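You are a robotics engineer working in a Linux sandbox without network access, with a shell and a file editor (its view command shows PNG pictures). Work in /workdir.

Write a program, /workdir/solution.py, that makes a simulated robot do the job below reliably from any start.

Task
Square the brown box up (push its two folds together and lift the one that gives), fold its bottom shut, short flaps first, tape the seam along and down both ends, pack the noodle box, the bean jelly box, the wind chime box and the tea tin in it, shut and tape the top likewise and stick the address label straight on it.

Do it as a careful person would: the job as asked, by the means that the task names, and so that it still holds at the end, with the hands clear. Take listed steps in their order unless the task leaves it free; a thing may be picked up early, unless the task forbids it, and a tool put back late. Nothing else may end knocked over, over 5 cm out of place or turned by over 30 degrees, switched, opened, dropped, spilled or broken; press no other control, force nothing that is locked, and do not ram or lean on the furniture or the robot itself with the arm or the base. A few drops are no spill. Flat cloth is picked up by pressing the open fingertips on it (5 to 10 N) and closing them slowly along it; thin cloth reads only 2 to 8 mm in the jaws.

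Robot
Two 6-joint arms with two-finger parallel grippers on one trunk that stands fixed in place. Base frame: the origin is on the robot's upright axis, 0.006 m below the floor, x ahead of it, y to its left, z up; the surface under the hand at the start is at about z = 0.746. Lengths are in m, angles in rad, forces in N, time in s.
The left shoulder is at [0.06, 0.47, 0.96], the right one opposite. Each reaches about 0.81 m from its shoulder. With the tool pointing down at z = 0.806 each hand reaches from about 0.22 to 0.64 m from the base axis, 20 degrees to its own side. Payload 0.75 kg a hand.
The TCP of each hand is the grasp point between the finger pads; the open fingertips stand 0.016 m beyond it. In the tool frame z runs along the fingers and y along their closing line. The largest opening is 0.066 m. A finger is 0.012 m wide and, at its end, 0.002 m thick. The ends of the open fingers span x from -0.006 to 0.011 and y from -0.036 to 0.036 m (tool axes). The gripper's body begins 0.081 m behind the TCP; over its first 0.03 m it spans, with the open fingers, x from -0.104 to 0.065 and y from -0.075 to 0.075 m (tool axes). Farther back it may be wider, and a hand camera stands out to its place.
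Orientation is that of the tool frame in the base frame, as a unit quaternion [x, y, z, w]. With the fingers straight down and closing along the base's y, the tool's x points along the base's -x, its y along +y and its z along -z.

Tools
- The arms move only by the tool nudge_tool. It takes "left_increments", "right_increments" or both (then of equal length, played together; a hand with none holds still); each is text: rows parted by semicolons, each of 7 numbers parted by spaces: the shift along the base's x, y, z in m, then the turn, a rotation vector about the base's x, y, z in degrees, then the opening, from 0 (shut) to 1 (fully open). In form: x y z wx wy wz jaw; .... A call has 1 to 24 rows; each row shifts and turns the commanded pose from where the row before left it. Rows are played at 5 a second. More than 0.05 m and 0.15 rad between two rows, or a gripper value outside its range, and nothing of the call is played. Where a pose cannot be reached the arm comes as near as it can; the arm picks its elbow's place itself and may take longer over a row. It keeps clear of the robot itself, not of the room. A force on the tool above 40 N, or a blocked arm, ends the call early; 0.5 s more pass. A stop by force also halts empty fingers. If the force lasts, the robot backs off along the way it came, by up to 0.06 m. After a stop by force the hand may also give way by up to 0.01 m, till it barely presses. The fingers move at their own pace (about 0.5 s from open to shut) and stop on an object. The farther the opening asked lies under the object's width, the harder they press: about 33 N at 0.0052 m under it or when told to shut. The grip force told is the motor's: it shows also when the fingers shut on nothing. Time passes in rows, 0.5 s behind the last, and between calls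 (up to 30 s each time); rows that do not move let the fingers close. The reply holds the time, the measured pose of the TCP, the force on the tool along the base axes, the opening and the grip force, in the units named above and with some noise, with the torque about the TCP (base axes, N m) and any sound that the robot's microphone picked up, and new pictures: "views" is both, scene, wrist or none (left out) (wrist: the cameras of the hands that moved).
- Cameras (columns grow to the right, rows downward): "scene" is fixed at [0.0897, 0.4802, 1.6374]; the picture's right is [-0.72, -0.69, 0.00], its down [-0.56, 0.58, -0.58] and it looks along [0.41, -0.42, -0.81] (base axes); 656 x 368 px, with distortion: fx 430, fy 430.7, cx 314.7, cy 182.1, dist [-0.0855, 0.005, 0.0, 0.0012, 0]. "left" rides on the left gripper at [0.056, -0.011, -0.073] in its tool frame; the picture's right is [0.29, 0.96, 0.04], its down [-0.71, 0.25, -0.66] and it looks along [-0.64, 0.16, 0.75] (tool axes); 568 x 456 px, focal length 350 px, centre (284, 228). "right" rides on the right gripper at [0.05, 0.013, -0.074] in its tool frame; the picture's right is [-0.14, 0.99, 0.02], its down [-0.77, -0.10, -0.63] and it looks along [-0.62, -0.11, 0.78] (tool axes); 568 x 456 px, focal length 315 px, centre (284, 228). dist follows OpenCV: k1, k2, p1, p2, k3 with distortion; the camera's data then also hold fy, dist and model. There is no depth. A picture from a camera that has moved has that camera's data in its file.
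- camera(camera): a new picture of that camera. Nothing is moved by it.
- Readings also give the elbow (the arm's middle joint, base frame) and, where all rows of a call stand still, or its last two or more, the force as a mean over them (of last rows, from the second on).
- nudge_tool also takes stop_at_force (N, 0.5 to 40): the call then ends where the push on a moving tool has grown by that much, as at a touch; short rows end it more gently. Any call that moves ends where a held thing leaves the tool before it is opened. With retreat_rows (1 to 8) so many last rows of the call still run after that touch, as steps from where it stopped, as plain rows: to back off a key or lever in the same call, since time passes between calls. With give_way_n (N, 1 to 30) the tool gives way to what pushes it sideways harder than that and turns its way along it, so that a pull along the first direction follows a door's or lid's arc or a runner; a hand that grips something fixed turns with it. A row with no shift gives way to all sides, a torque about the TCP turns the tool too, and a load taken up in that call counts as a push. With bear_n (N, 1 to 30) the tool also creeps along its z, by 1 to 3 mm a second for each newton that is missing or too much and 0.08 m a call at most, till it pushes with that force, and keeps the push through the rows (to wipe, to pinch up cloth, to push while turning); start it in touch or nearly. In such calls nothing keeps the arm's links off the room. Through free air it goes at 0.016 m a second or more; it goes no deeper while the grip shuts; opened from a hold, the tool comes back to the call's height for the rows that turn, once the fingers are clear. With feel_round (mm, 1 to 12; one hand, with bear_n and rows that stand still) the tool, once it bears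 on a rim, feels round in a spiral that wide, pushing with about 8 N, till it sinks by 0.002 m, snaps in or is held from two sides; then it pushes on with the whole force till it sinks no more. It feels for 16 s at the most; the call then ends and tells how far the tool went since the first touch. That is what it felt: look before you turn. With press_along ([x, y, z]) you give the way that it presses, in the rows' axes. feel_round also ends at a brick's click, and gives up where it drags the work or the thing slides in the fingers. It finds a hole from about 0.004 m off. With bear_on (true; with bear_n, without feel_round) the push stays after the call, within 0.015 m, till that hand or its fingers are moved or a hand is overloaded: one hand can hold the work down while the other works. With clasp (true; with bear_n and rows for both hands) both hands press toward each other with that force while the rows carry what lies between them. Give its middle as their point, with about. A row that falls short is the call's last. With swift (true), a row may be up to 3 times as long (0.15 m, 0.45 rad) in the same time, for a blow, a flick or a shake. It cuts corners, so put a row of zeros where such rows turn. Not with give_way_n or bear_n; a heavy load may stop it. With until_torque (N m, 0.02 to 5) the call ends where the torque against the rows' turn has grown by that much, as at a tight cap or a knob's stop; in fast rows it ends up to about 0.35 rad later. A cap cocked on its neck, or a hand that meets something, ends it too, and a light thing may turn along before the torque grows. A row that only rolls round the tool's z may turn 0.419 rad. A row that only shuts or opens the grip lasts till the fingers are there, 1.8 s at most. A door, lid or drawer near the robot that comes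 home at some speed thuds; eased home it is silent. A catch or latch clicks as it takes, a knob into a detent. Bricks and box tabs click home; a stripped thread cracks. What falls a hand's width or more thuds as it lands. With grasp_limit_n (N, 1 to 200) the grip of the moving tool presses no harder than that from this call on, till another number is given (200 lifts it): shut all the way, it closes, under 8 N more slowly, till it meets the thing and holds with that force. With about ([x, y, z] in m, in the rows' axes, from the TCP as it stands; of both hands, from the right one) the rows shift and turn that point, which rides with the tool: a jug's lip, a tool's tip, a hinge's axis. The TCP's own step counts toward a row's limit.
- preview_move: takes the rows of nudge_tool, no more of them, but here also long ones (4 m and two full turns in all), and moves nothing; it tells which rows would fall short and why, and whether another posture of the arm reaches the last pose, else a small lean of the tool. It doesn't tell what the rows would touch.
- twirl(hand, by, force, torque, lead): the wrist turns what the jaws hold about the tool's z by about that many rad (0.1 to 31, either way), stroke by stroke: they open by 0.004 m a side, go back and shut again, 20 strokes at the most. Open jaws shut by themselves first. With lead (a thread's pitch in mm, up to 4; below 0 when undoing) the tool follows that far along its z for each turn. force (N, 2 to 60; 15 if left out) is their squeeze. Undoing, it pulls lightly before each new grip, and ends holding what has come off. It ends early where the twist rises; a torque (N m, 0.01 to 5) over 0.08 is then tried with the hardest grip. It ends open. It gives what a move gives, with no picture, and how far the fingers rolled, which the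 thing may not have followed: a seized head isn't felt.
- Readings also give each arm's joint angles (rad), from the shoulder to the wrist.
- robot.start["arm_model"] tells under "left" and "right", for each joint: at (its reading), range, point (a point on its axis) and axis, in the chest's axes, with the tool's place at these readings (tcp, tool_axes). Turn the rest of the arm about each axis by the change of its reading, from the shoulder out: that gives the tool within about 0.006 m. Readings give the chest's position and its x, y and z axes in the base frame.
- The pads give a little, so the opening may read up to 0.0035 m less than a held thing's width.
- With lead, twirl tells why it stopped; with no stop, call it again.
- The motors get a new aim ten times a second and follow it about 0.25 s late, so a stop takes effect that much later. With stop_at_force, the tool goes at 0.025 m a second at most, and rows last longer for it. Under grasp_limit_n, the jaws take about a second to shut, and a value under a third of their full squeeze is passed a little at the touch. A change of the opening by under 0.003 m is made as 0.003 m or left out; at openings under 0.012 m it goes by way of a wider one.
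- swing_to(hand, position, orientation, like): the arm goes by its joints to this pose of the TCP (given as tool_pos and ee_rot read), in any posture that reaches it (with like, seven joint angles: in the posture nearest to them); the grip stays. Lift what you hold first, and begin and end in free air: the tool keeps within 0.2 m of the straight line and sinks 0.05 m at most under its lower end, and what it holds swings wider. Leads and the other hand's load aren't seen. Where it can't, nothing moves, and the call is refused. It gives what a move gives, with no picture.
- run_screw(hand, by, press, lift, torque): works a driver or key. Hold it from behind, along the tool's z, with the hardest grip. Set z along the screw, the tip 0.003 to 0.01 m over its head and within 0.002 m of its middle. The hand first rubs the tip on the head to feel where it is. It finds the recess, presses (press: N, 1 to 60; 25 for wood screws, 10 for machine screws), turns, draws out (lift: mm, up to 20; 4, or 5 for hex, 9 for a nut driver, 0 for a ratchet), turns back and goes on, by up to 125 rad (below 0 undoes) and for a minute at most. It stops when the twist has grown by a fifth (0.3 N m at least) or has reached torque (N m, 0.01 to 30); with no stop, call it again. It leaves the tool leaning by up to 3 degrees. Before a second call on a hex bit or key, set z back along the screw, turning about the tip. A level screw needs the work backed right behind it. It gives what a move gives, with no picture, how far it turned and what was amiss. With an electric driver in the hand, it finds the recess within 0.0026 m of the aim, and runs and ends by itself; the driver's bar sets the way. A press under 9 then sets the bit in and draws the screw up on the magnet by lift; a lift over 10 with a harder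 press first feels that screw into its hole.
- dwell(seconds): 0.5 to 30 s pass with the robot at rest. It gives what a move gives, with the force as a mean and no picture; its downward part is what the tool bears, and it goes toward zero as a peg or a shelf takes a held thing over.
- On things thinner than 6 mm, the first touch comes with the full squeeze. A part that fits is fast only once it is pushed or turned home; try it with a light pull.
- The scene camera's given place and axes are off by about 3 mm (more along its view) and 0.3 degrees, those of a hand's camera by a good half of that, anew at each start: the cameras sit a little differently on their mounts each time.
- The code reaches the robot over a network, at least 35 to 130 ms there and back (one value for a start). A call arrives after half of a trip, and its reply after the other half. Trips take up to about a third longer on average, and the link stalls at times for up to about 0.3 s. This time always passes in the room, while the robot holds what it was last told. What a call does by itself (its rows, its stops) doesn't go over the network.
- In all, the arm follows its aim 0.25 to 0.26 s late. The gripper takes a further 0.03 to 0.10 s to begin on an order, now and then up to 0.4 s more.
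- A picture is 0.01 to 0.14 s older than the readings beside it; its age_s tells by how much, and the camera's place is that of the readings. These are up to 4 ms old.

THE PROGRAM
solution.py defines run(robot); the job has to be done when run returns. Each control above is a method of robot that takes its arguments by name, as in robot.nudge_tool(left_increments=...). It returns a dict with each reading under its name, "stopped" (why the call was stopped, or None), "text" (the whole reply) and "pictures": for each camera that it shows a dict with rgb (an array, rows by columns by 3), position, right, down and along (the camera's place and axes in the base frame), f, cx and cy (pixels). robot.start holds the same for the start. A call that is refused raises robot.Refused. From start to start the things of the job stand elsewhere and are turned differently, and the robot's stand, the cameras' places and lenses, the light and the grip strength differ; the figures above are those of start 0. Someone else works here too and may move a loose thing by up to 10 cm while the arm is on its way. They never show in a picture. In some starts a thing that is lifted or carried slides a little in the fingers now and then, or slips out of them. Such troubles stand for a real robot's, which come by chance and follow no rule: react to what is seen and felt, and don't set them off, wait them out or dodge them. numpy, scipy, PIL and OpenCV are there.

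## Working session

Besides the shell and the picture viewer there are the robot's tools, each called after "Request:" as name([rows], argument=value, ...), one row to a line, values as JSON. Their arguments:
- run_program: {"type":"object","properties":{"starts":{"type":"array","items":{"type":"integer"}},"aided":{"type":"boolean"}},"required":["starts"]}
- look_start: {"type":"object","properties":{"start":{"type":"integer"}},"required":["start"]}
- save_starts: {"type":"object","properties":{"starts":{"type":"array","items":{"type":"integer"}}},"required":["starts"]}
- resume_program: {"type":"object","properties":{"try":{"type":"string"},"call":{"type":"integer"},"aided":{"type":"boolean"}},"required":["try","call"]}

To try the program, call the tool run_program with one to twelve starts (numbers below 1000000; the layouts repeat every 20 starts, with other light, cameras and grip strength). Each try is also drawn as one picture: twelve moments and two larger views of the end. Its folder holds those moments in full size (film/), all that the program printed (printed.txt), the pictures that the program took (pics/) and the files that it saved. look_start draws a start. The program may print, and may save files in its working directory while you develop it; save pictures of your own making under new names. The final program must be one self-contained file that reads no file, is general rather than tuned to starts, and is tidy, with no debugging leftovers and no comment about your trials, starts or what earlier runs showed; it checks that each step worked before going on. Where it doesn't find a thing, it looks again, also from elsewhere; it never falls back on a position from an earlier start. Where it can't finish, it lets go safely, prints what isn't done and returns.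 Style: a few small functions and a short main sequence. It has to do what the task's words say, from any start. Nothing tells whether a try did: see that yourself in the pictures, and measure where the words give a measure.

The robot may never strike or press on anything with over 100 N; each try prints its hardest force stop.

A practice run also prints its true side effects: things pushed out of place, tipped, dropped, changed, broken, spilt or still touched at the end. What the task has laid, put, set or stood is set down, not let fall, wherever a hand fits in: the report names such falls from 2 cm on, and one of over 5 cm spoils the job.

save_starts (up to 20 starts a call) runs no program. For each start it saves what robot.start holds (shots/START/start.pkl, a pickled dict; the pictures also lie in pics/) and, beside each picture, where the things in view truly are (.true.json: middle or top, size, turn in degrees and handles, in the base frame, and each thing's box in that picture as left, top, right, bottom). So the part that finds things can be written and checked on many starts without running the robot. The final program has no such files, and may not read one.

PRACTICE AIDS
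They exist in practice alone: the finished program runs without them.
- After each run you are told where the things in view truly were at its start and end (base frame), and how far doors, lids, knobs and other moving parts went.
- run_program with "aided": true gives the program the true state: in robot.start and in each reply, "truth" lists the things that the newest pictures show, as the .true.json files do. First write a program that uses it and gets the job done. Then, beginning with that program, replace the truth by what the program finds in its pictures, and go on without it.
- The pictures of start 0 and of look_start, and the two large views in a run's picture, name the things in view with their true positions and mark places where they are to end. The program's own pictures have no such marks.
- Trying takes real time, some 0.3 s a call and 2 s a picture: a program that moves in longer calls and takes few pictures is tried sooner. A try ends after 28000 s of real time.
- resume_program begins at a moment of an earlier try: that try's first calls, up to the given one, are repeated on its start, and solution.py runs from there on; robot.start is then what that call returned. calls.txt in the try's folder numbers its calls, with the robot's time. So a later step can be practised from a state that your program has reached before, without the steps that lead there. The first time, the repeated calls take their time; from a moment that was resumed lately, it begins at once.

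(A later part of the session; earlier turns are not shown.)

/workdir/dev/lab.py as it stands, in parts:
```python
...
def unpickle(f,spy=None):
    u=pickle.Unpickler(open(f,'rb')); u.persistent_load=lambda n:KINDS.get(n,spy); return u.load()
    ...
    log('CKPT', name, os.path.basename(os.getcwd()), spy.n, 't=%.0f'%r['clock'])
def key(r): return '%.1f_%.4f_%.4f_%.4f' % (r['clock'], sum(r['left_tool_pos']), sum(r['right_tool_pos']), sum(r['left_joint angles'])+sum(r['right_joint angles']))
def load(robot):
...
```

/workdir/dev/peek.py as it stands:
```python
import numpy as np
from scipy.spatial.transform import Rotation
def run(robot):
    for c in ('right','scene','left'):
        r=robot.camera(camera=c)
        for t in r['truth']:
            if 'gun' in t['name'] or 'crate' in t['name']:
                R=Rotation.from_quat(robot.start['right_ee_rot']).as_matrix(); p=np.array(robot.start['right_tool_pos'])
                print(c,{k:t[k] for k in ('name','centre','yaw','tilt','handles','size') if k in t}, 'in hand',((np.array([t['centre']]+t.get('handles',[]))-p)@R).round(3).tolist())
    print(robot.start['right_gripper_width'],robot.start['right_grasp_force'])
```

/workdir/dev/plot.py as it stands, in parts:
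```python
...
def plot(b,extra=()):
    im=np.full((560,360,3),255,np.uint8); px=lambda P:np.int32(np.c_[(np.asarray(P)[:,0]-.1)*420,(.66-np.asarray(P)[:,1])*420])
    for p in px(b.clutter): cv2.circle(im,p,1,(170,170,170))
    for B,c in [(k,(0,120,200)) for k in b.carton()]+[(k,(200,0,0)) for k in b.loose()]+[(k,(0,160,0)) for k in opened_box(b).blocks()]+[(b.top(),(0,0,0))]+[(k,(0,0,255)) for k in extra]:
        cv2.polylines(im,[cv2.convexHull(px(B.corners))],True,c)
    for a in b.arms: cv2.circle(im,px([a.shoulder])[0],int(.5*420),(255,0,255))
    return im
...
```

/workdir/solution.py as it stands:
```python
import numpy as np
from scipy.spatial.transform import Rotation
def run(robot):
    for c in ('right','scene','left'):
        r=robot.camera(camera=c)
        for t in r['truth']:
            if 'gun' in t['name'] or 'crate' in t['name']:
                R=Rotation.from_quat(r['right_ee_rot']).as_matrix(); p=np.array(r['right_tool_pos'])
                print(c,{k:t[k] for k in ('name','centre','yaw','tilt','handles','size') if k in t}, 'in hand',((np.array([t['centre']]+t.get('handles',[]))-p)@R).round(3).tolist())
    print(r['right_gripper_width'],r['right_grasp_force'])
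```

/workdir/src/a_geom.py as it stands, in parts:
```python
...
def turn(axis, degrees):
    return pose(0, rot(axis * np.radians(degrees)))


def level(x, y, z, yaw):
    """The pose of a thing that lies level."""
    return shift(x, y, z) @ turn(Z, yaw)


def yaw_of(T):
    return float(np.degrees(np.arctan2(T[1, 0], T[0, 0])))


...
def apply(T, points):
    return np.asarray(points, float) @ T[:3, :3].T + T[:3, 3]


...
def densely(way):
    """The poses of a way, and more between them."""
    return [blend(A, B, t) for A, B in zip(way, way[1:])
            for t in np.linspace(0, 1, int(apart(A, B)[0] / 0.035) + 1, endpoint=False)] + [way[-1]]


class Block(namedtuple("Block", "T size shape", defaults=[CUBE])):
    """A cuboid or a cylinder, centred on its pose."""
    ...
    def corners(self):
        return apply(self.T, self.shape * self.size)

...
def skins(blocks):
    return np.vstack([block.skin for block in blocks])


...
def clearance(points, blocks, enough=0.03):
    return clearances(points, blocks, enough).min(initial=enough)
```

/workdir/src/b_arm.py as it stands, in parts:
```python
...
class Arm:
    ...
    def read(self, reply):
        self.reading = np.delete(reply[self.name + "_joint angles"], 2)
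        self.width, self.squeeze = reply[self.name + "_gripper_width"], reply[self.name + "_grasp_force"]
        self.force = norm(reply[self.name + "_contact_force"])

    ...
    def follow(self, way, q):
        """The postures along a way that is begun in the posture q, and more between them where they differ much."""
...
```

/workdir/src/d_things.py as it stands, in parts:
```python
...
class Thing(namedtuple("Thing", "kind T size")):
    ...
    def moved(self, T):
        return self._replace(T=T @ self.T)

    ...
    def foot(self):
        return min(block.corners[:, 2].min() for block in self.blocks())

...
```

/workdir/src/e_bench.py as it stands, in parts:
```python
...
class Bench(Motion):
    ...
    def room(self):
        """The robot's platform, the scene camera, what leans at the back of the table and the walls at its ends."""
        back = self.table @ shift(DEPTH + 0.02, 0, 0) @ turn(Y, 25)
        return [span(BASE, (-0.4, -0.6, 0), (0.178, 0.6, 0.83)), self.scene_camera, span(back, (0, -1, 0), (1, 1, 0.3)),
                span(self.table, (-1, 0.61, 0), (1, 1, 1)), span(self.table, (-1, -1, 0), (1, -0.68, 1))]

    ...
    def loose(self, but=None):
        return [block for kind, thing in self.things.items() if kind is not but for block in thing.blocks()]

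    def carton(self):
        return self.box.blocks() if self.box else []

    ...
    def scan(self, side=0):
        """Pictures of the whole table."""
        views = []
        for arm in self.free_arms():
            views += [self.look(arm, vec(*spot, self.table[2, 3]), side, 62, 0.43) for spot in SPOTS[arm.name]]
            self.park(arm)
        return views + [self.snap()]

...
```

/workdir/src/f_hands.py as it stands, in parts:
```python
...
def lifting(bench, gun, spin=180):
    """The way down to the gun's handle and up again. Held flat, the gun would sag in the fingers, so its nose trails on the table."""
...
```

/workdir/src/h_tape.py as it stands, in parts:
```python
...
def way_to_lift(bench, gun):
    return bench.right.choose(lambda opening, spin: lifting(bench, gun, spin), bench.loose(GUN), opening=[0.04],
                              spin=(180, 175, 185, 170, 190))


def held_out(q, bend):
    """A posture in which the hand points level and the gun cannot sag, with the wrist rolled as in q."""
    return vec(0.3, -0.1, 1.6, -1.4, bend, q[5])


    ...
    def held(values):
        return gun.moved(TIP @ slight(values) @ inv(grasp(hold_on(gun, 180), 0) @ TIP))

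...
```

```bash
cd /workdir; sed -i "s/r\['right_ee_rot'\]/robot.start['right_ee_rot']/; s/r\['right_tool_pos'\]/robot.start['right_tool_pos']/; s/r\['right_gripper_width'\],r\['right_grasp_force'\]/robot.start['right_gripper_width'],robot.start['right_grasp_force']/" dev/peek.py; python3 - <<'E'
import cv2,numpy as np
a=[cv2.imread(f'runs/{n}_start68/film.png')[600:] for n in (181,182)]
cv2.imwrite('tmp/a.png',np.vstack(a))
E
python3 - <<'E'
import sys; sys.path.insert(0,'/workdir/dev')
from lab import *
v,b,truth=unpickle('/workdir/runs/180_start68/scan.pkl')
for n in truth:
    if 'crate' in n or 'gun' in n: print({k:truth[n][k] for k in ('name','centre','yaw','size')})
r,views,blocks,b=unpickle('/workdir/runs/180_start68/fit_601_hold.pkl')
g=b.gun_place; print(g.T[:3,3],yaw_of(g.T),b.right.squeeze)
plan=way_to_lift(b,g); print(plan.cost,plan.choice)
for T in plan.way:
    G=b.right.held.moved(T)
    print(T[:3,3], [k.T[:3,3] for k in G.blocks()][:2], 'low %.3f'%(G.foot()-b.table[2,3]), 'ymin %.3f'%min(k.corners[:,1].min() for k in G.blocks()))
E
```

```text
{'name': 'red tape gun', 'centre': [0.581, -0.404, 0.77], 'yaw': 16.0, 'size': [0.307, 0.125, 0.058]}
{'name': 'recycling crate', 'centre': [0.66, -0.593, 0.775], 'yaw': -91.0, 'size': [0.173, 0.462, 0.068]}
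[ 0.583 -0.403  0.743] 21.69821590111555 21.7
0.3670625198539658 {'opening': 0.04, 'spin': 180}
[ 0.556 -0.432  0.895] [array([ 0.619, -0.379,  0.883]), array([ 0.738, -0.396,  0.878])] low 0.106 ymin -0.482
[ 0.556 -0.432  0.78 ] [array([ 0.619, -0.379,  0.768]), array([ 0.738, -0.396,  0.763])] low -0.009 ymin -0.482
[ 0.523 -0.435  0.816] [array([ 0.582, -0.382,  0.791]), array([ 0.697, -0.399,  0.762])] low -0.010 ymin -0.485
[ 0.453 -0.44   0.852] [array([ 0.506, -0.388,  0.814]), array([ 0.613, -0.405,  0.761])] low -0.010 ymin -0.490
[ 0.386 -0.445  0.883] [array([ 0.43 , -0.394,  0.834]), array([ 0.523, -0.412,  0.761])] low -0.010 ymin -0.495
[ 0.356 -0.448  0.908] [array([ 0.388, -0.397,  0.85 ]), array([ 0.465, -0.417,  0.76 ])] low -0.009 ymin -0.496
[ 0.356 -0.448  0.958] [array([ 0.388, -0.397,  0.9  ]), array([ 0.465, -0.417,  0.81 ])] low 0.041 ymin -0.496
```

View /workdir/tmp/a.png

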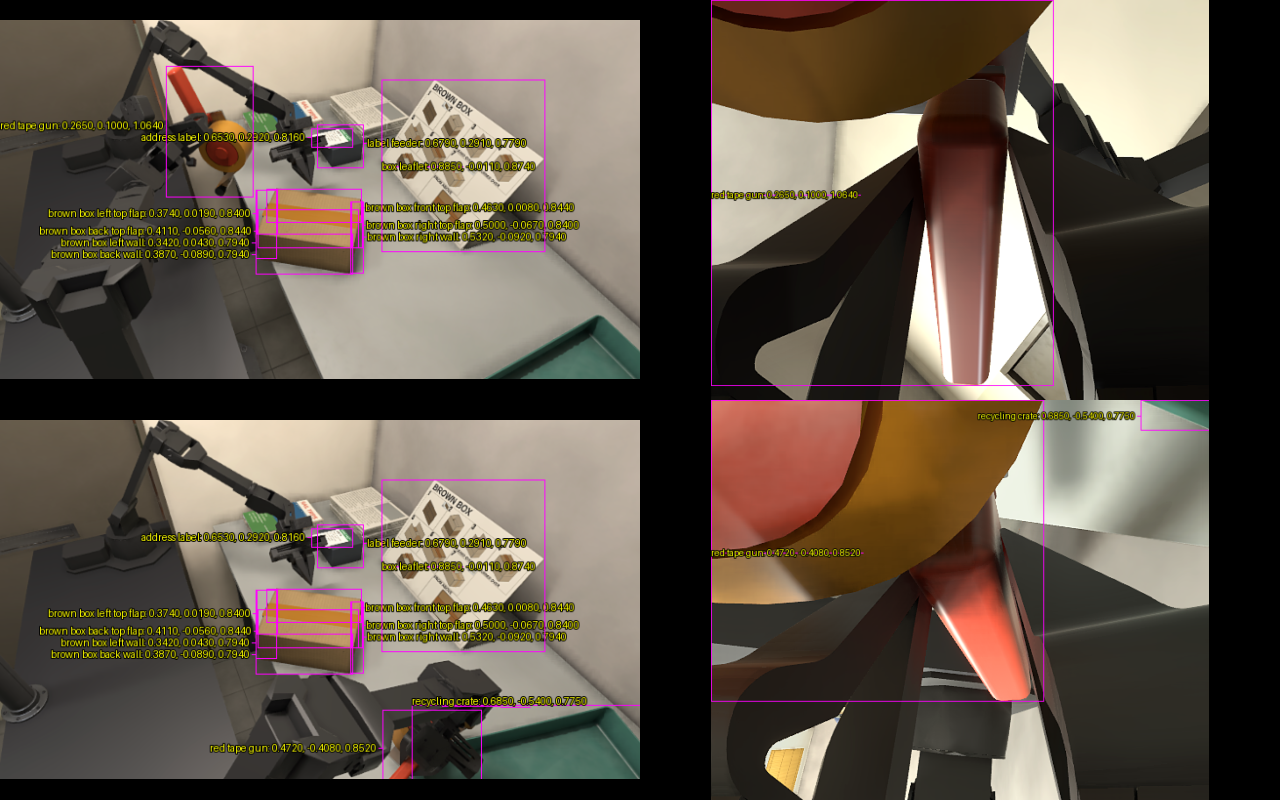

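```bash
cd /workdir && cat dev/dry.py; python3 - <<'E'
import sys; sys.path.insert(0,'/workdir/dev')
from lab import *
v,b,truth=unpickle('/workdir/runs/180_start68/scan.pkl')
t=truth['recycling crate']; crate=Block(level(*t['centre'],t['yaw']),np.array(t['size']))
r,views,blocks,b=unpickle('/workdir/runs/180_start68/fit_601_hold.pkl')
a=b.right; plan=way_to_lift(b,b.gun_place); q=a.follow(plan.way,plan.q)[-1]
for k in np.linspace(held_out(q,1.6),q,11):
    T=a.fk(k); G=a.held.moved(T); P=skins(G.blocks()); low=P[P[:,2].argmin()]
    print(T[:3,3],T[:3,2],'low',low-(0,0,b.table[2,3]),'gap %.3f'%clearance(P,[crate],.2))
E
```

```text
"""Kinematics-only run with true places: python3 dev/dry.py first last [layouts]"""
import sys,os,time; sys.path.insert(0,'/workdir/dev'); sys.path.insert(0,'/workdir')
os.makedirs('/workdir/tmp/dry',exist_ok=True); os.chdir('/workdir/tmp/dry')
import lab; from data import *
import solution, tr; tr.TRACE.clear()
tr.log=lambda *a: OUT.append(' '.join(map(str,a)).strip()); tr.VERBOSE='-v' in sys.argv; args=[a for a in sys.argv[1:] if a!='-v']
class Fake:
    class Refused(Exception): pass
    def __init__(s,start): s.start=start; s.state=dict(start); s.t=0; s.n=0; s.truth={}
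    def out(s,dt):
        s.t+=dt; s.n+=1
        for a in s.b.arms:
            s.state[a.name+'_joint angles']=np.insert(a.wanted,2,0); s.state[a.name+'_gripper_width']=a.opening; s.state[a.name+'_grasp_force']=22
            if a.opening==0:
                for t in s.b.things.values():
                    if norm(apply(t.T,t.kind.hold(t.size) if t.kind is not LABEL else (0,0,9))-apply(a.aim,TIP[:3,3]))<.035: s.state[a.name+'_gripper_width']=t.blocks()[-1].size[1]
                if a.cargo: s.state[a.name+'_gripper_width']=a.width
        return dict(s.state,text='',stopped=None)
    def swing_to(s,**k): return s.out(2)
    def nudge_tool(s,**k): return s.out(.6+max(v.count(';')+1 for v in k.values() if isinstance(v,str))/5)
    def dwell(s,seconds): return s.out(seconds)
Bench.snap=lambda b,arm=None: None
Bench.locate=lambda b,kind,views,near=None,**k:(b.things[kind],1)
Bench.refine=lambda b,t,*a:(t,1)
def fb(b,**k):
    for a in b.free_arms():
        b.look(a,b.box.T[:3,3],0,45,.38)
    return b.box
Bench.find_box=fb
if os.path.exists('/workdir/dev/dry_more.py'): exec(open('/workdir/dev/dry_more.py').read())
names=list(solution.steps); QUIET=[]
CACHE=args[0][0]=='+'; args[0]=args[0].lstrip('+')
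if ':' in args[0]: first,args[0]=args[0].split(':'); QUIET=names[:names.index(first)]
if 'square' in QUIET: solution.steps['square']=lambda b: setattr(b,'box',lying_carton(*(apply(b.box.T,(.1,0,0))[:2]*(0,1)+(b.work_spot[0],0)),b.table[2,3],yaw_of(b.box.T),90))
SURVEYS={int(l.split()[1].split('start')[1])%20:l.split()[1] for l in open('/workdir/ckpt/index.txt') if l.startswith('survey')}
for s in map(int,args[1:] or range(20)):
    OUT=[]; f=Fake(pickle.load(open(f'/workdir/shots/{s%20}/start.pkl','rb'))); b=f.b=Bench(f); t0=time.time(); o=ckpt('survey',SURVEYS[s%20]); M=BASE; o.find_clutter(unpickle(f'/workdir/runs/{SURVEYS[s%20]}/scan.pkl')[0])
    if s>=20 or os.environ.get('SEED'):
        g=np.random.default_rng(s+1000*int(os.environ.get('SEED',0))); M=turn(Z,g.uniform(-7,6))@shift(g.uniform(.21,.37),g.uniform(-.02,.02),g.uniform(.73,.752))@inv(o.table); OUT.append('edge %.2f'%(M@o.table)[0,3])
    b.box=o.box.at(M@o.box.T); b.table=M@o.table; b.things={k:t.moved(M) for k,t in o.things.items()}; b.clutter=apply(M,o.clutter)
    if s>=100: made_up(b,s); b.robot=None; dump((b,{k:v for k,v in f.state.items() if k!='pictures'}),f'{s}_survey.pkl'); b.robot=f
    for a in b.arms: b.swing(a,PARKED)
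    try:
        if CACHE: name='load'; b,f.state=unpickle(f'{s}_{QUIET[-1]}.pkl'); b.robot=f; f.b=b
        for name in names[len(QUIET) if CACHE else 1:names.index(args[0])+1]:
            k=len(OUT); solution.steps[name](b)
            b.robot=None; dump((b,{k:v for k,v in f.state.items() if k!='pictures'}),f'{s}_{name}.pkl'); b.robot=f
            OUT[:]=[o for o in OUT if not o.startswith(('>',)+('aside','to [','by [','bring','slide')*(not tr.VERBOSE))]
            if len(OUT)>k: OUT.insert(k,f'[{name}]')
            if name in QUIET and name!='lay': del OUT[k:]
    except Exception as e: OUT.append(f'FAIL [{name}] {e} @'+'>'.join(x.name for x in traceback.extract_tb(e.__traceback__) if '/src/' in x.filename))
    print(s,'t=%.0f cpu=%.0f'%(f.t,time.time()-t0),' | '.join(OUT),flush=True)
[ 0.429 -0.562  1.251] [ 0.275 -0.946 -0.172] low [ 0.502 -0.561  0.406] gap 0.200
[ 0.431 -0.562  1.208] [ 0.201 -0.93  -0.306] low [ 0.495 -0.552  0.357] gap 0.200
[ 0.43  -0.558  1.166] [ 0.111 -0.896 -0.43 ] low [ 0.497 -0.538  0.311] gap 0.200
[ 0.425 -0.552  1.126] [ 0.007 -0.843 -0.538] low [ 0.482 -0.522  0.268] gap 0.200
[ 0.417 -0.543  1.09 ] [-0.106 -0.771 -0.628] low [ 0.465 -0.503  0.23 ] gap 0.164
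[ 0.407 -0.532  1.057] [-0.224 -0.683 -0.695] low [ 0.544 -0.517  0.189] gap 0.123
[ 0.396 -0.518  1.028] [-0.344 -0.578 -0.74 ] low [ 0.52  -0.497  0.149] gap 0.083
[ 0.384 -0.502  1.004] [-0.46  -0.46  -0.759] low [ 0.496 -0.474  0.116] gap 0.051
[ 0.373 -0.485  0.984] [-0.567 -0.332 -0.754] low [ 0.499 -0.474  0.084] gap 0.030
[ 0.363 -0.466  0.969] [-0.662 -0.197 -0.723] low [ 0.474 -0.446  0.059] gap 0.042
[ 0.356 -0.448  0.958] [-0.741 -0.058 -0.669] low [ 0.452 -0.418  0.041] gap 0.067
```

```bash
cd /workdir && cat > dev/swingup.py <<'E'
import sys; sys.path.insert(0,'/workdir/dev')
from lab import *
import glob
seen={}
for d in sorted(glob.glob('/workdir/runs/1[5-8]*'))[::-1]:
    s=int(d.split('start')[1])%20; H=sorted(glob.glob(d+'/fit_*_hold.pkl'))
    if s in seen or not H or not os.path.exists(d+'/scan.pkl'): continue
    seen[s]=d,H[0]
for s in sorted(seen):
    d,h=seen[s]
    v,b,truth=unpickle(d+'/scan.pkl')
    t=truth['recycling crate']; crate=Block(level(*t['centre'],t['yaw']),np.array(t['size']))
    r,views,blocks,b=unpickle(h)
    a=b.right; g=b.things[GUN]; plan=way_to_lift(b,g); q=a.follow(plan.way,plan.q)[-1]
    held=g.moved(inv(plan.way[1])); out=[]
    for pan in (0.3-q[0],0.5,0.7,0.9):
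        W=[q,vec(q[0]+pan,-0.1,1.6,-1.4,1.6,q[5]),vec(0.3,-0.1,1.6,-1.4,-0.6,q[5])]; res=[]
        Q=np.vstack([np.linspace(*W[:2],25),np.linspace(*W[1:],10)])
        for sag in (0,-25):
            P0=skins(held.moved(TIP@turn(Y,sag)@inv(TIP)).blocks())
            P=[apply(a.fk(k),P0) for k in Q]
            res.append([min(clearance(p,B,.2) for p in P) for B in ([crate],b.carton()+b.loose(GUN)+b.left.blocks(b.left.q)+b.room())])
        out.append('%3.0f/%3.0f o%3.0f'%(res[0][0]*1e3,res[1][0]*1e3,min(res[0][1],res[1][1])*1e3))
    print(s,'yaw %3.0f q0 %.2f'%(yaw_of(g.T),q[0]),' | '.join(out))
E
python3 dev/swingup.py
```

```text
0 yaw  -4 q0 0.25   1/-26 o 48 |   8/-17 o 48 |  11/-12 o 48 |  11/ -4 o 48Traceback (most recent call last):
  File "/workdir/dev/swingup.py", line 12, in <module>
    t=truth['recycling crate']; crate=Block(level(*t['centre'],t['yaw']),np.array(t['size']))
      ~~~~~^^^^^^^^^^^^^^^^^^^
KeyError: 'recycling crate'
```

```bash
cd /workdir && python3 - <<'E'
s=open('dev/swingup.py').read()
s=s.replace("    seen[s]=d,H[0]","    if 'recycling crate' in unpickle(d+'/scan.pkl')[2]: seen[s]=d,H[0]")
s=s.replace("    print(s,'yaw","    P=apply(plan.way[-1],skins(held.blocks())); out.append('end %.0f lane %.0f'%(1e3*clearance(P,[crate],.2),1e3*min(clearance(apply(T,skins(held.blocks())),[crate],.2) for T in densely(plan.way[1:]))))\n    print(s,'yaw")
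open('dev/swingup.py','w').write(s)
E
python3 dev/swingup.py
```

```text
0 yaw  -4 q0 0.25   1/-26 o 48 |   8/-17 o 48 |  11/-12 o 48 |  11/ -4 o 48 | end 11 lane 11
2 yaw -29 q0 0.04  -9/-32 o 11 |  -9/-31 o 11 |  -9/-31 o 11 |  -9/-30 o 11 | end -9 lane -29
3 yaw  31 q0 0.08 110/ 47 o -0 | 127/ 82 o -0 | 134/106 o -0 | 137/117 o -0 | end 137 lane 67
4 yaw  35 q0 0.19  57/ -3 o-15 |  78/ 30 o-15 |  80/ 49 o-15 |  80/ 57 o-15 | end 80 lane 0
5 yaw  50 q0 0.05 117/ 56 o 37 | 136/ 96 o 37 | 142/116 o 37 | 142/128 o 37 | end 142 lane 20
6 yaw  22 q0 -0.09  56/  6 o 64 |  65/ 14 o 65 |  79/ 34 o 65 |  81/ 55 o 65 | end 81 lane 1
7 yaw  -4 q0 0.12  36/ -3 o 37 |  47/ 16 o 37 |  53/ 29 o 37 |  55/ 42 o 37 | end 55 lane 55
8 yaw  16 q0 0.07  27/ -6 o 18 |  40/ -4 o 23 |  48/  8 o 27 |  54/ 24 o 30 | end 55 lane 27
10 yaw   8 q0 0.13  56/  7 o 60 |  73/ 29 o 63 |  80/ 44 o 63 |  83/ 56 o 63 | end 83 lane 77
11 yaw  52 q0 0.07  64/  3 o -9 |  80/ 31 o  2 |  89/ 59 o 17 |  96/ 74 o 29 | end 98 lane -34
12 yaw  35 q0 -0.02 108/ 46 o -7 | 118/ 71 o -7 | 127/ 97 o -7 | 131/108 o -7 | end 131 lane 25
13 yaw -18 q0 0.20  -9/-22 o -5 |  -9/-22 o -5 |  -9/-21 o -5 |  -9/-20 o -5 | end -9 lane -18
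15 yaw  35 q0 0.25  45/ -8 o -3 |  74/ 21 o -3 |  76/ 40 o -3 |  76/ 52 o -3 | end 76 lane 1
17 yaw  28 q0 -0.04  79/ 18 o 29 |  90/ 36 o 29 |  96/ 61 o 29 |  99/ 78 o 29 | end 99 lane 8
18 yaw  26 q0 0.12  59/  3 o  2 |  84/ 32 o  2 |  89/ 51 o  2 |  90/ 69 o  2 | end 90 lane 38
19 yaw  23 q0 0.17  44/ -3 o  6 |  67/ 20 o 16 |  78/ 38 o 16 |  84/ 55 o 16 | end 84 lane 55
```

```bash
cd /workdir && cat > dev/drift.py <<'E'
import sys; sys.path.insert(0,'/workdir/dev')
from lab import *
import collections
runs=collections.defaultdict(list)
for l in open('/workdir/ckpt/index.txt'):
    n,r,c,k=l.split()
    if int(r[:3])>=int(sys.argv[1]): runs[r].append((n,k))
for r,L in runs.items():
    if L[0][0]!='survey' or len(L)<6: continue
    first={}; last={}; out=[]
    for n,k in L:
        try: T=unpickle(f'/workdir/ckpt/{k}.pkl')[2]
        except Exception as e: continue
        for name,t in T.items():
            if any(w in name for w in('brown','noodle','jelly','chime','tea','address','gun')) or 'centre' not in t: continue
            p=np.r_[np.array(t['centre'][:2])*1e3,t['yaw']]; first.setdefault(name,p); last.setdefault(name,p)
            if np.abs(p-last[name]).max()>4: out.append(f"{n}:{name.split()[-1]} {(p-first[name]).round().astype(int)}"); last[name]=p
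    if out: print(r,*out)
E
python3 dev/drift.py 159 | tr -s ' '
```

```text
159_start36 bottom:crate [6 2 0]
159_start22 pushed:bundle [5 1 1]
163_start22 bottom:crate [ -2 -13 3] jelly:bundle [5 1 1]
165_start20 top:crate [ 0 -8 2]
166_start33 bottom:crate [ 0 -9 2]
169_start31 pushed:crate [ 16 -34 4]
170_start62 shut1:crate [-1 -8 0]
180_start62 bottom:crate [ -4 -22 3]
```

```bash
cd /workdir; cat dev/plot.py; cat dev/dry_more.py; grep -n "def ckpt" -A8 dev/data.py
```

```text
import sys; sys.path.insert(0,'/workdir/dev')
from tr import *
def plot(b,extra=()):
    im=np.full((560,360,3),255,np.uint8); px=lambda P:np.int32(np.c_[(np.asarray(P)[:,0]-.1)*420,(.66-np.asarray(P)[:,1])*420])
    for p in px(b.clutter): cv2.circle(im,p,1,(170,170,170))
    for B,c in [(k,(0,120,200)) for k in b.carton()]+[(k,(200,0,0)) for k in b.loose()]+[(k,(0,160,0)) for k in opened_box(b).blocks()]+[(b.top(),(0,0,0))]+[(k,(0,0,255)) for k in extra]:
        cv2.polylines(im,[cv2.convexHull(px(B.corners))],True,c)
    for a in b.arms: cv2.circle(im,px([a.shoulder])[0],int(.5*420),(255,0,255))
    return im
if __name__=='__main__':
    ims=[plot(unpickle(f'/workdir/tmp/dry/{n}.pkl')[0]) for n in sys.argv[1:]]
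    cv2.imwrite('/workdir/tmp/a.png',np.hstack(ims))
_hd=lab.hold_down
def hd(b,T):
    try: _hd(b,T)
    except Trouble as e:
        if 'level' not in str(e): raise
lab.hold_down=hd
lab.check_gun=lambda b,**k:None

_play=Motion.play; NEAR={}
def play(m,paths,**k):
    if any(a.busy for a in m.arms) or len(paths)==2 or norm(m.left.aim[:3,3]-m.right.aim[:3,3])<.35:
        n=max(map(len,paths.values()))
        for i in range(0,n,2):
            ql,qr=(paths[a][min(i,len(paths[a])-1)] if a in paths else a.goal for a in m.arms)
            g=clearance(m.left.hand_points(m.left.fk(ql),m.left.opening),m.right.blocks(qr))
            if g<NEAR.get('g',.018): NEAR.update(g=g,at='>'.join(x.name+':%d'%x.lineno for x in traceback.extract_stack() if '/src/' in x.filename and 'b_arm' not in x.filename)+' %d/%d'%(i,n))
    _play(m,paths,**k)
    if NEAR: OUT.append('HANDS %.0f %s'%(NEAR['g']*1e3,NEAR['at'])); NEAR.clear()
if os.environ.get("HANDS"): Motion.play=play
if os.environ.get('NP'): Arm.pressing=lambda a,T,*k:T
lab.is_taped=lambda b:b.find_box()
if os.environ.get('TAB'):
    _ch=Arm.choose
    def ch(a,way_of,blocks,touched=(),br=(),**R):
        p=_ch(a,way_of,blocks,touched,br,**R); key=os.environ['TAB']
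        if key in R and p.cost>float(os.environ.get('MIN',1)):
            for v in R[key]:
                q=_ch(a,way_of,blocks,touched,br,**{**R,key:[v]})
                if q.q is None: print(v,'inf'); continue
                P=hand_skin(round(q.opening,3)); P=P[P[:,2]<-.03]
                print(v,'%.2f'%q.cost,tr.short(q.choice),'strain',np.round([min(map(a.strain,a.postures(T))) for T in q.way],1),'gap',[int(1e3*clearance(a.hand_points(T,q.opening),blocks)) for T in q.way],'touch',[int(1e3*clearance(apply(T,P),touched)) for T in q.way])
        return p
    Arm.choose=ch
lab.label_error=lambda b,place,slope:(b.look(b.right,place[:3,3],15,60,.3),BASE)[1]

_ft=lab.find_tube
lab.find_tube=lambda b,g,c:_ft(b,g,{85:88}.get(c,c))
_ap=lab.apart
def ap(A,B):
    r=_ap(A,B)
    if sys._getframe(1).f_code.co_name=='length': return vec(.39 if 'first_length' in sys._getframe(2).f_locals else .4,0)
    return r
lab.feel_table=lambda b,a:b.table[2,3]
lab.apart=ap
_rt=lab.run_tape
def cg(b,from_left=False):
    if from_left: raise tr.Done
lab.check_gun=cg
def rt(b):
    with suppress(tr.Done): _rt(b)
    b.swing(b.right,held_out(b.right.goal,-.6)); lab.hold_beside_seam(b)
lab.run_tape=rt
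tr.save=lambda b,n:None
if os.environ.get('WHERE'):
    _re=Bench.reach
    def re_(b,arm,plan):
        if plan.cost>.7 and plan.q is not None:
            P=np.array([arm.hand_points(T,plan.opening) for T in plan.way]); best=min(((k.gaps(np.vstack(P)).min(),k.gaps(np.vstack(P)).argmin(),t) for t in b.things.values() for k in t.blocks()),key=lambda v:v[0])
            i,j=np.unravel_index(best[1],P.shape[:2]); OUT.append(f"{best[2].kind.name[:7]} at {apply(inv(best[2].T),P[i,j]).round(3)} tool {apply(inv(plan.way[i]),P[i,j]).round(3)} spot {b.work_spot.round(3)}")
        _re(b,arm,plan)
    Bench.reach=re_
lab.check_pinch=lambda arms:None
def made_up(b,seed):
    g=np.random.default_rng(seed); U=g.uniform; T=b.table; C=b.clutter[np.abs(apply(inv(T),b.clutter)[:,1])>.43]; C=C[np.abs(apply(inv(T),C)[:,0]-.23)<.2]
    def ok(bl,others):
        P=skins(bl); Q=apply(inv(T),P)
        return Q[:,0].min()>.004 and Q[:,0].max()<.47 and clearance(P,others)>.012 and clearance(C,[k._replace(size=k.size+Z) for k in bl])>0
    while True:
        W=T@level(U(.13,.205),U(-.11,.04) if U()<.85 else U(0,.09),0,U(-20,24)-90); box=lying_carton(*W[:3,3],yaw_of(W),2); things={}
        if not ok(box.blocks(),[]): continue
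        by=(inv(T)@W)[1,3]; left=lambda:(U(.03,.36),U(.13,.52),U(0,180)); right=lambda:(U(.045,.09) if U()<.75 else U(.09,.2),U(-.345,-.18),U(0,180)); swap=U()<.15
        for k,gen in((GUN,lambda:(U(.18,.31),U(-.46,-.31),U(-25,54))),(LABEL,lambda:(U(.285,.38),U(.165,.35),U(-116,-69))),(NOODLES,(lambda:(U(.12,.19),by+U(.22,.32),U(-15,20))) if U()<.7 else left),
                     (JELLY,left),(CHIME,right if swap else left),(TIN,left if swap else right)):
            for _ in range(60):
                x,y,w=gen(); t=b.things[k]._replace(T=T@level(x,y,0,w))
                if ok(t.blocks(),[k._replace(size=k.size+(Z if abs(k.T[2,2])>.9 else 0)) for k in box.blocks()+[k for o in things.values() for k in o.blocks()]]): things[k]=t; break
            else: break
        else: break
    b.box=box; b.things={k:things[k] for k in b.things}; b.clutter=np.vstack([C,b.clutter[np.abs(apply(inv(T),b.clutter)[:,0]-.235)>.245]])
```

```bash
cd /workdir && python3 - <<'E'
import sys; sys.path.insert(0,'/workdir/dev')
from plot import *
S={int(l.split()[1].split('start')[1])%20:l.split()[1] for l in open('/workdir/ckpt/index.txt') if l.startswith('survey')}
ims=[]
for s,n in ((11,'survey'),(11,'square'),(2,'square'),(13,'square')):
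    t=unpickle(f'/workdir/runs/{S[s]}/scan.pkl')[2].get('recycling crate')
    ims.append(plot(unpickle(f'/workdir/tmp/dry/{s}_{n}.pkl')[0],[Block(level(*t['centre'],t['yaw']),np.array(t['size']))] if t else []))
cv2.imwrite('/workdir/tmp/a.png',np.hstack(ims))
E
```

```text
Traceback (most recent call last):
  File "<stdin>", line 7, in <module>
  File "/workdir/dev/lab.py", line 52, in unpickle
    u=pickle.Unpickler(open(f,'rb')); u.persistent_load=lambda n:KINDS.get(n,spy); return u.load()
                       ~~~~^^^^^^^^
FileNotFoundError: [Errno 2] No such file or directory: '/workdir/tmp/dry/11_survey.pkl'
```

View /workdir/tmp/a.png

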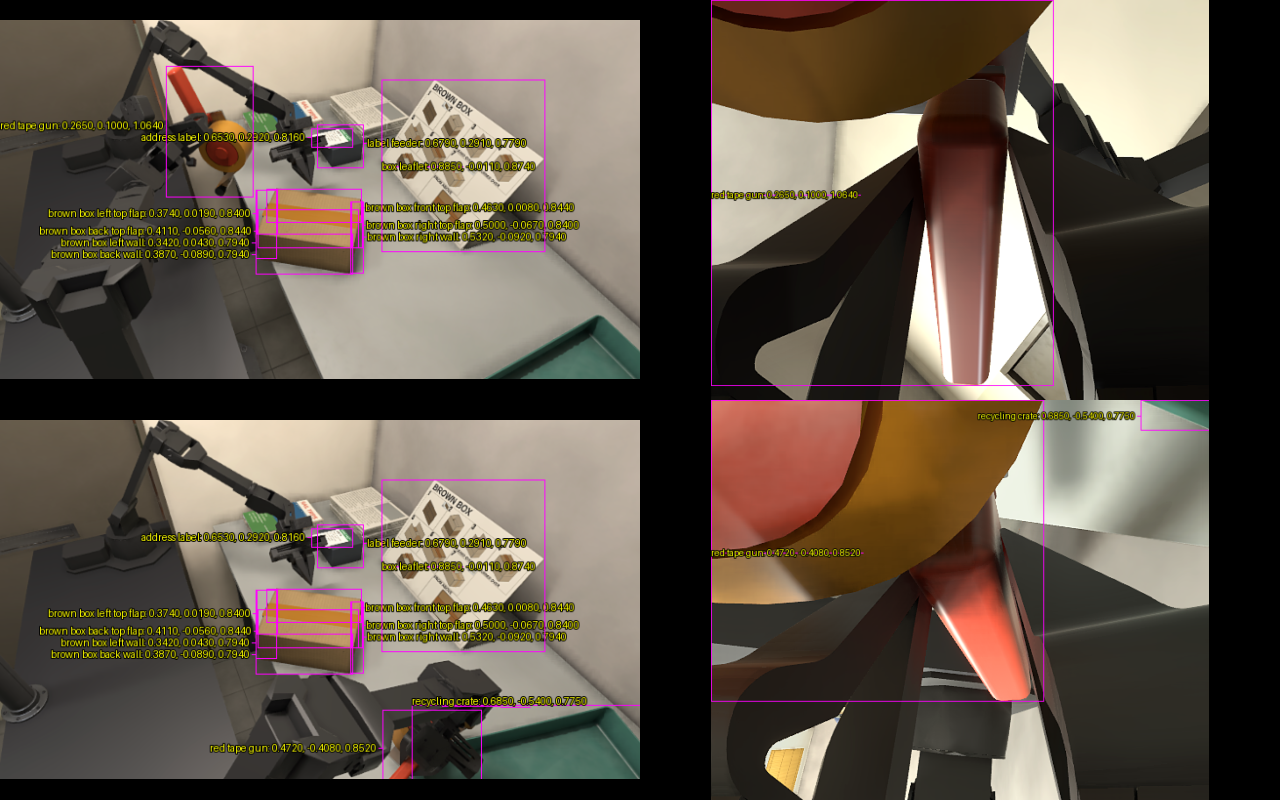

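```bash
cd /workdir && cat > dev/plotc.py <<'E'
import sys; sys.path.insert(0,'/workdir/dev')
from plot import *
S={int(l.split()[1].split('start')[1])%20:l.split()[1] for l in open('/workdir/ckpt/index.txt') if l.startswith('survey')}
ims=[]
for n in sys.argv[1:]:
    t=unpickle(f'/workdir/runs/{S[int(n.split("_")[0])]}/scan.pkl')[2].get('recycling crate'); b=unpickle(f'/workdir/tmp/dry/{n}.pkl')[0]
    w=lifting(b,b.things[GUN])
    ims.append(plot(b,([Block(level(*t['centre'],t['yaw']),np.array(t['size']))] if t else [])+b.things[GUN].moved(w[-1]@inv(w[1])).blocks()[1:3]))
cv2.imwrite('/workdir/tmp/a.png',np.hstack(ims))
E
python3 dev/plotc.py 11_lay 11_square 2_square 13_square
```

```text
(no output)
```

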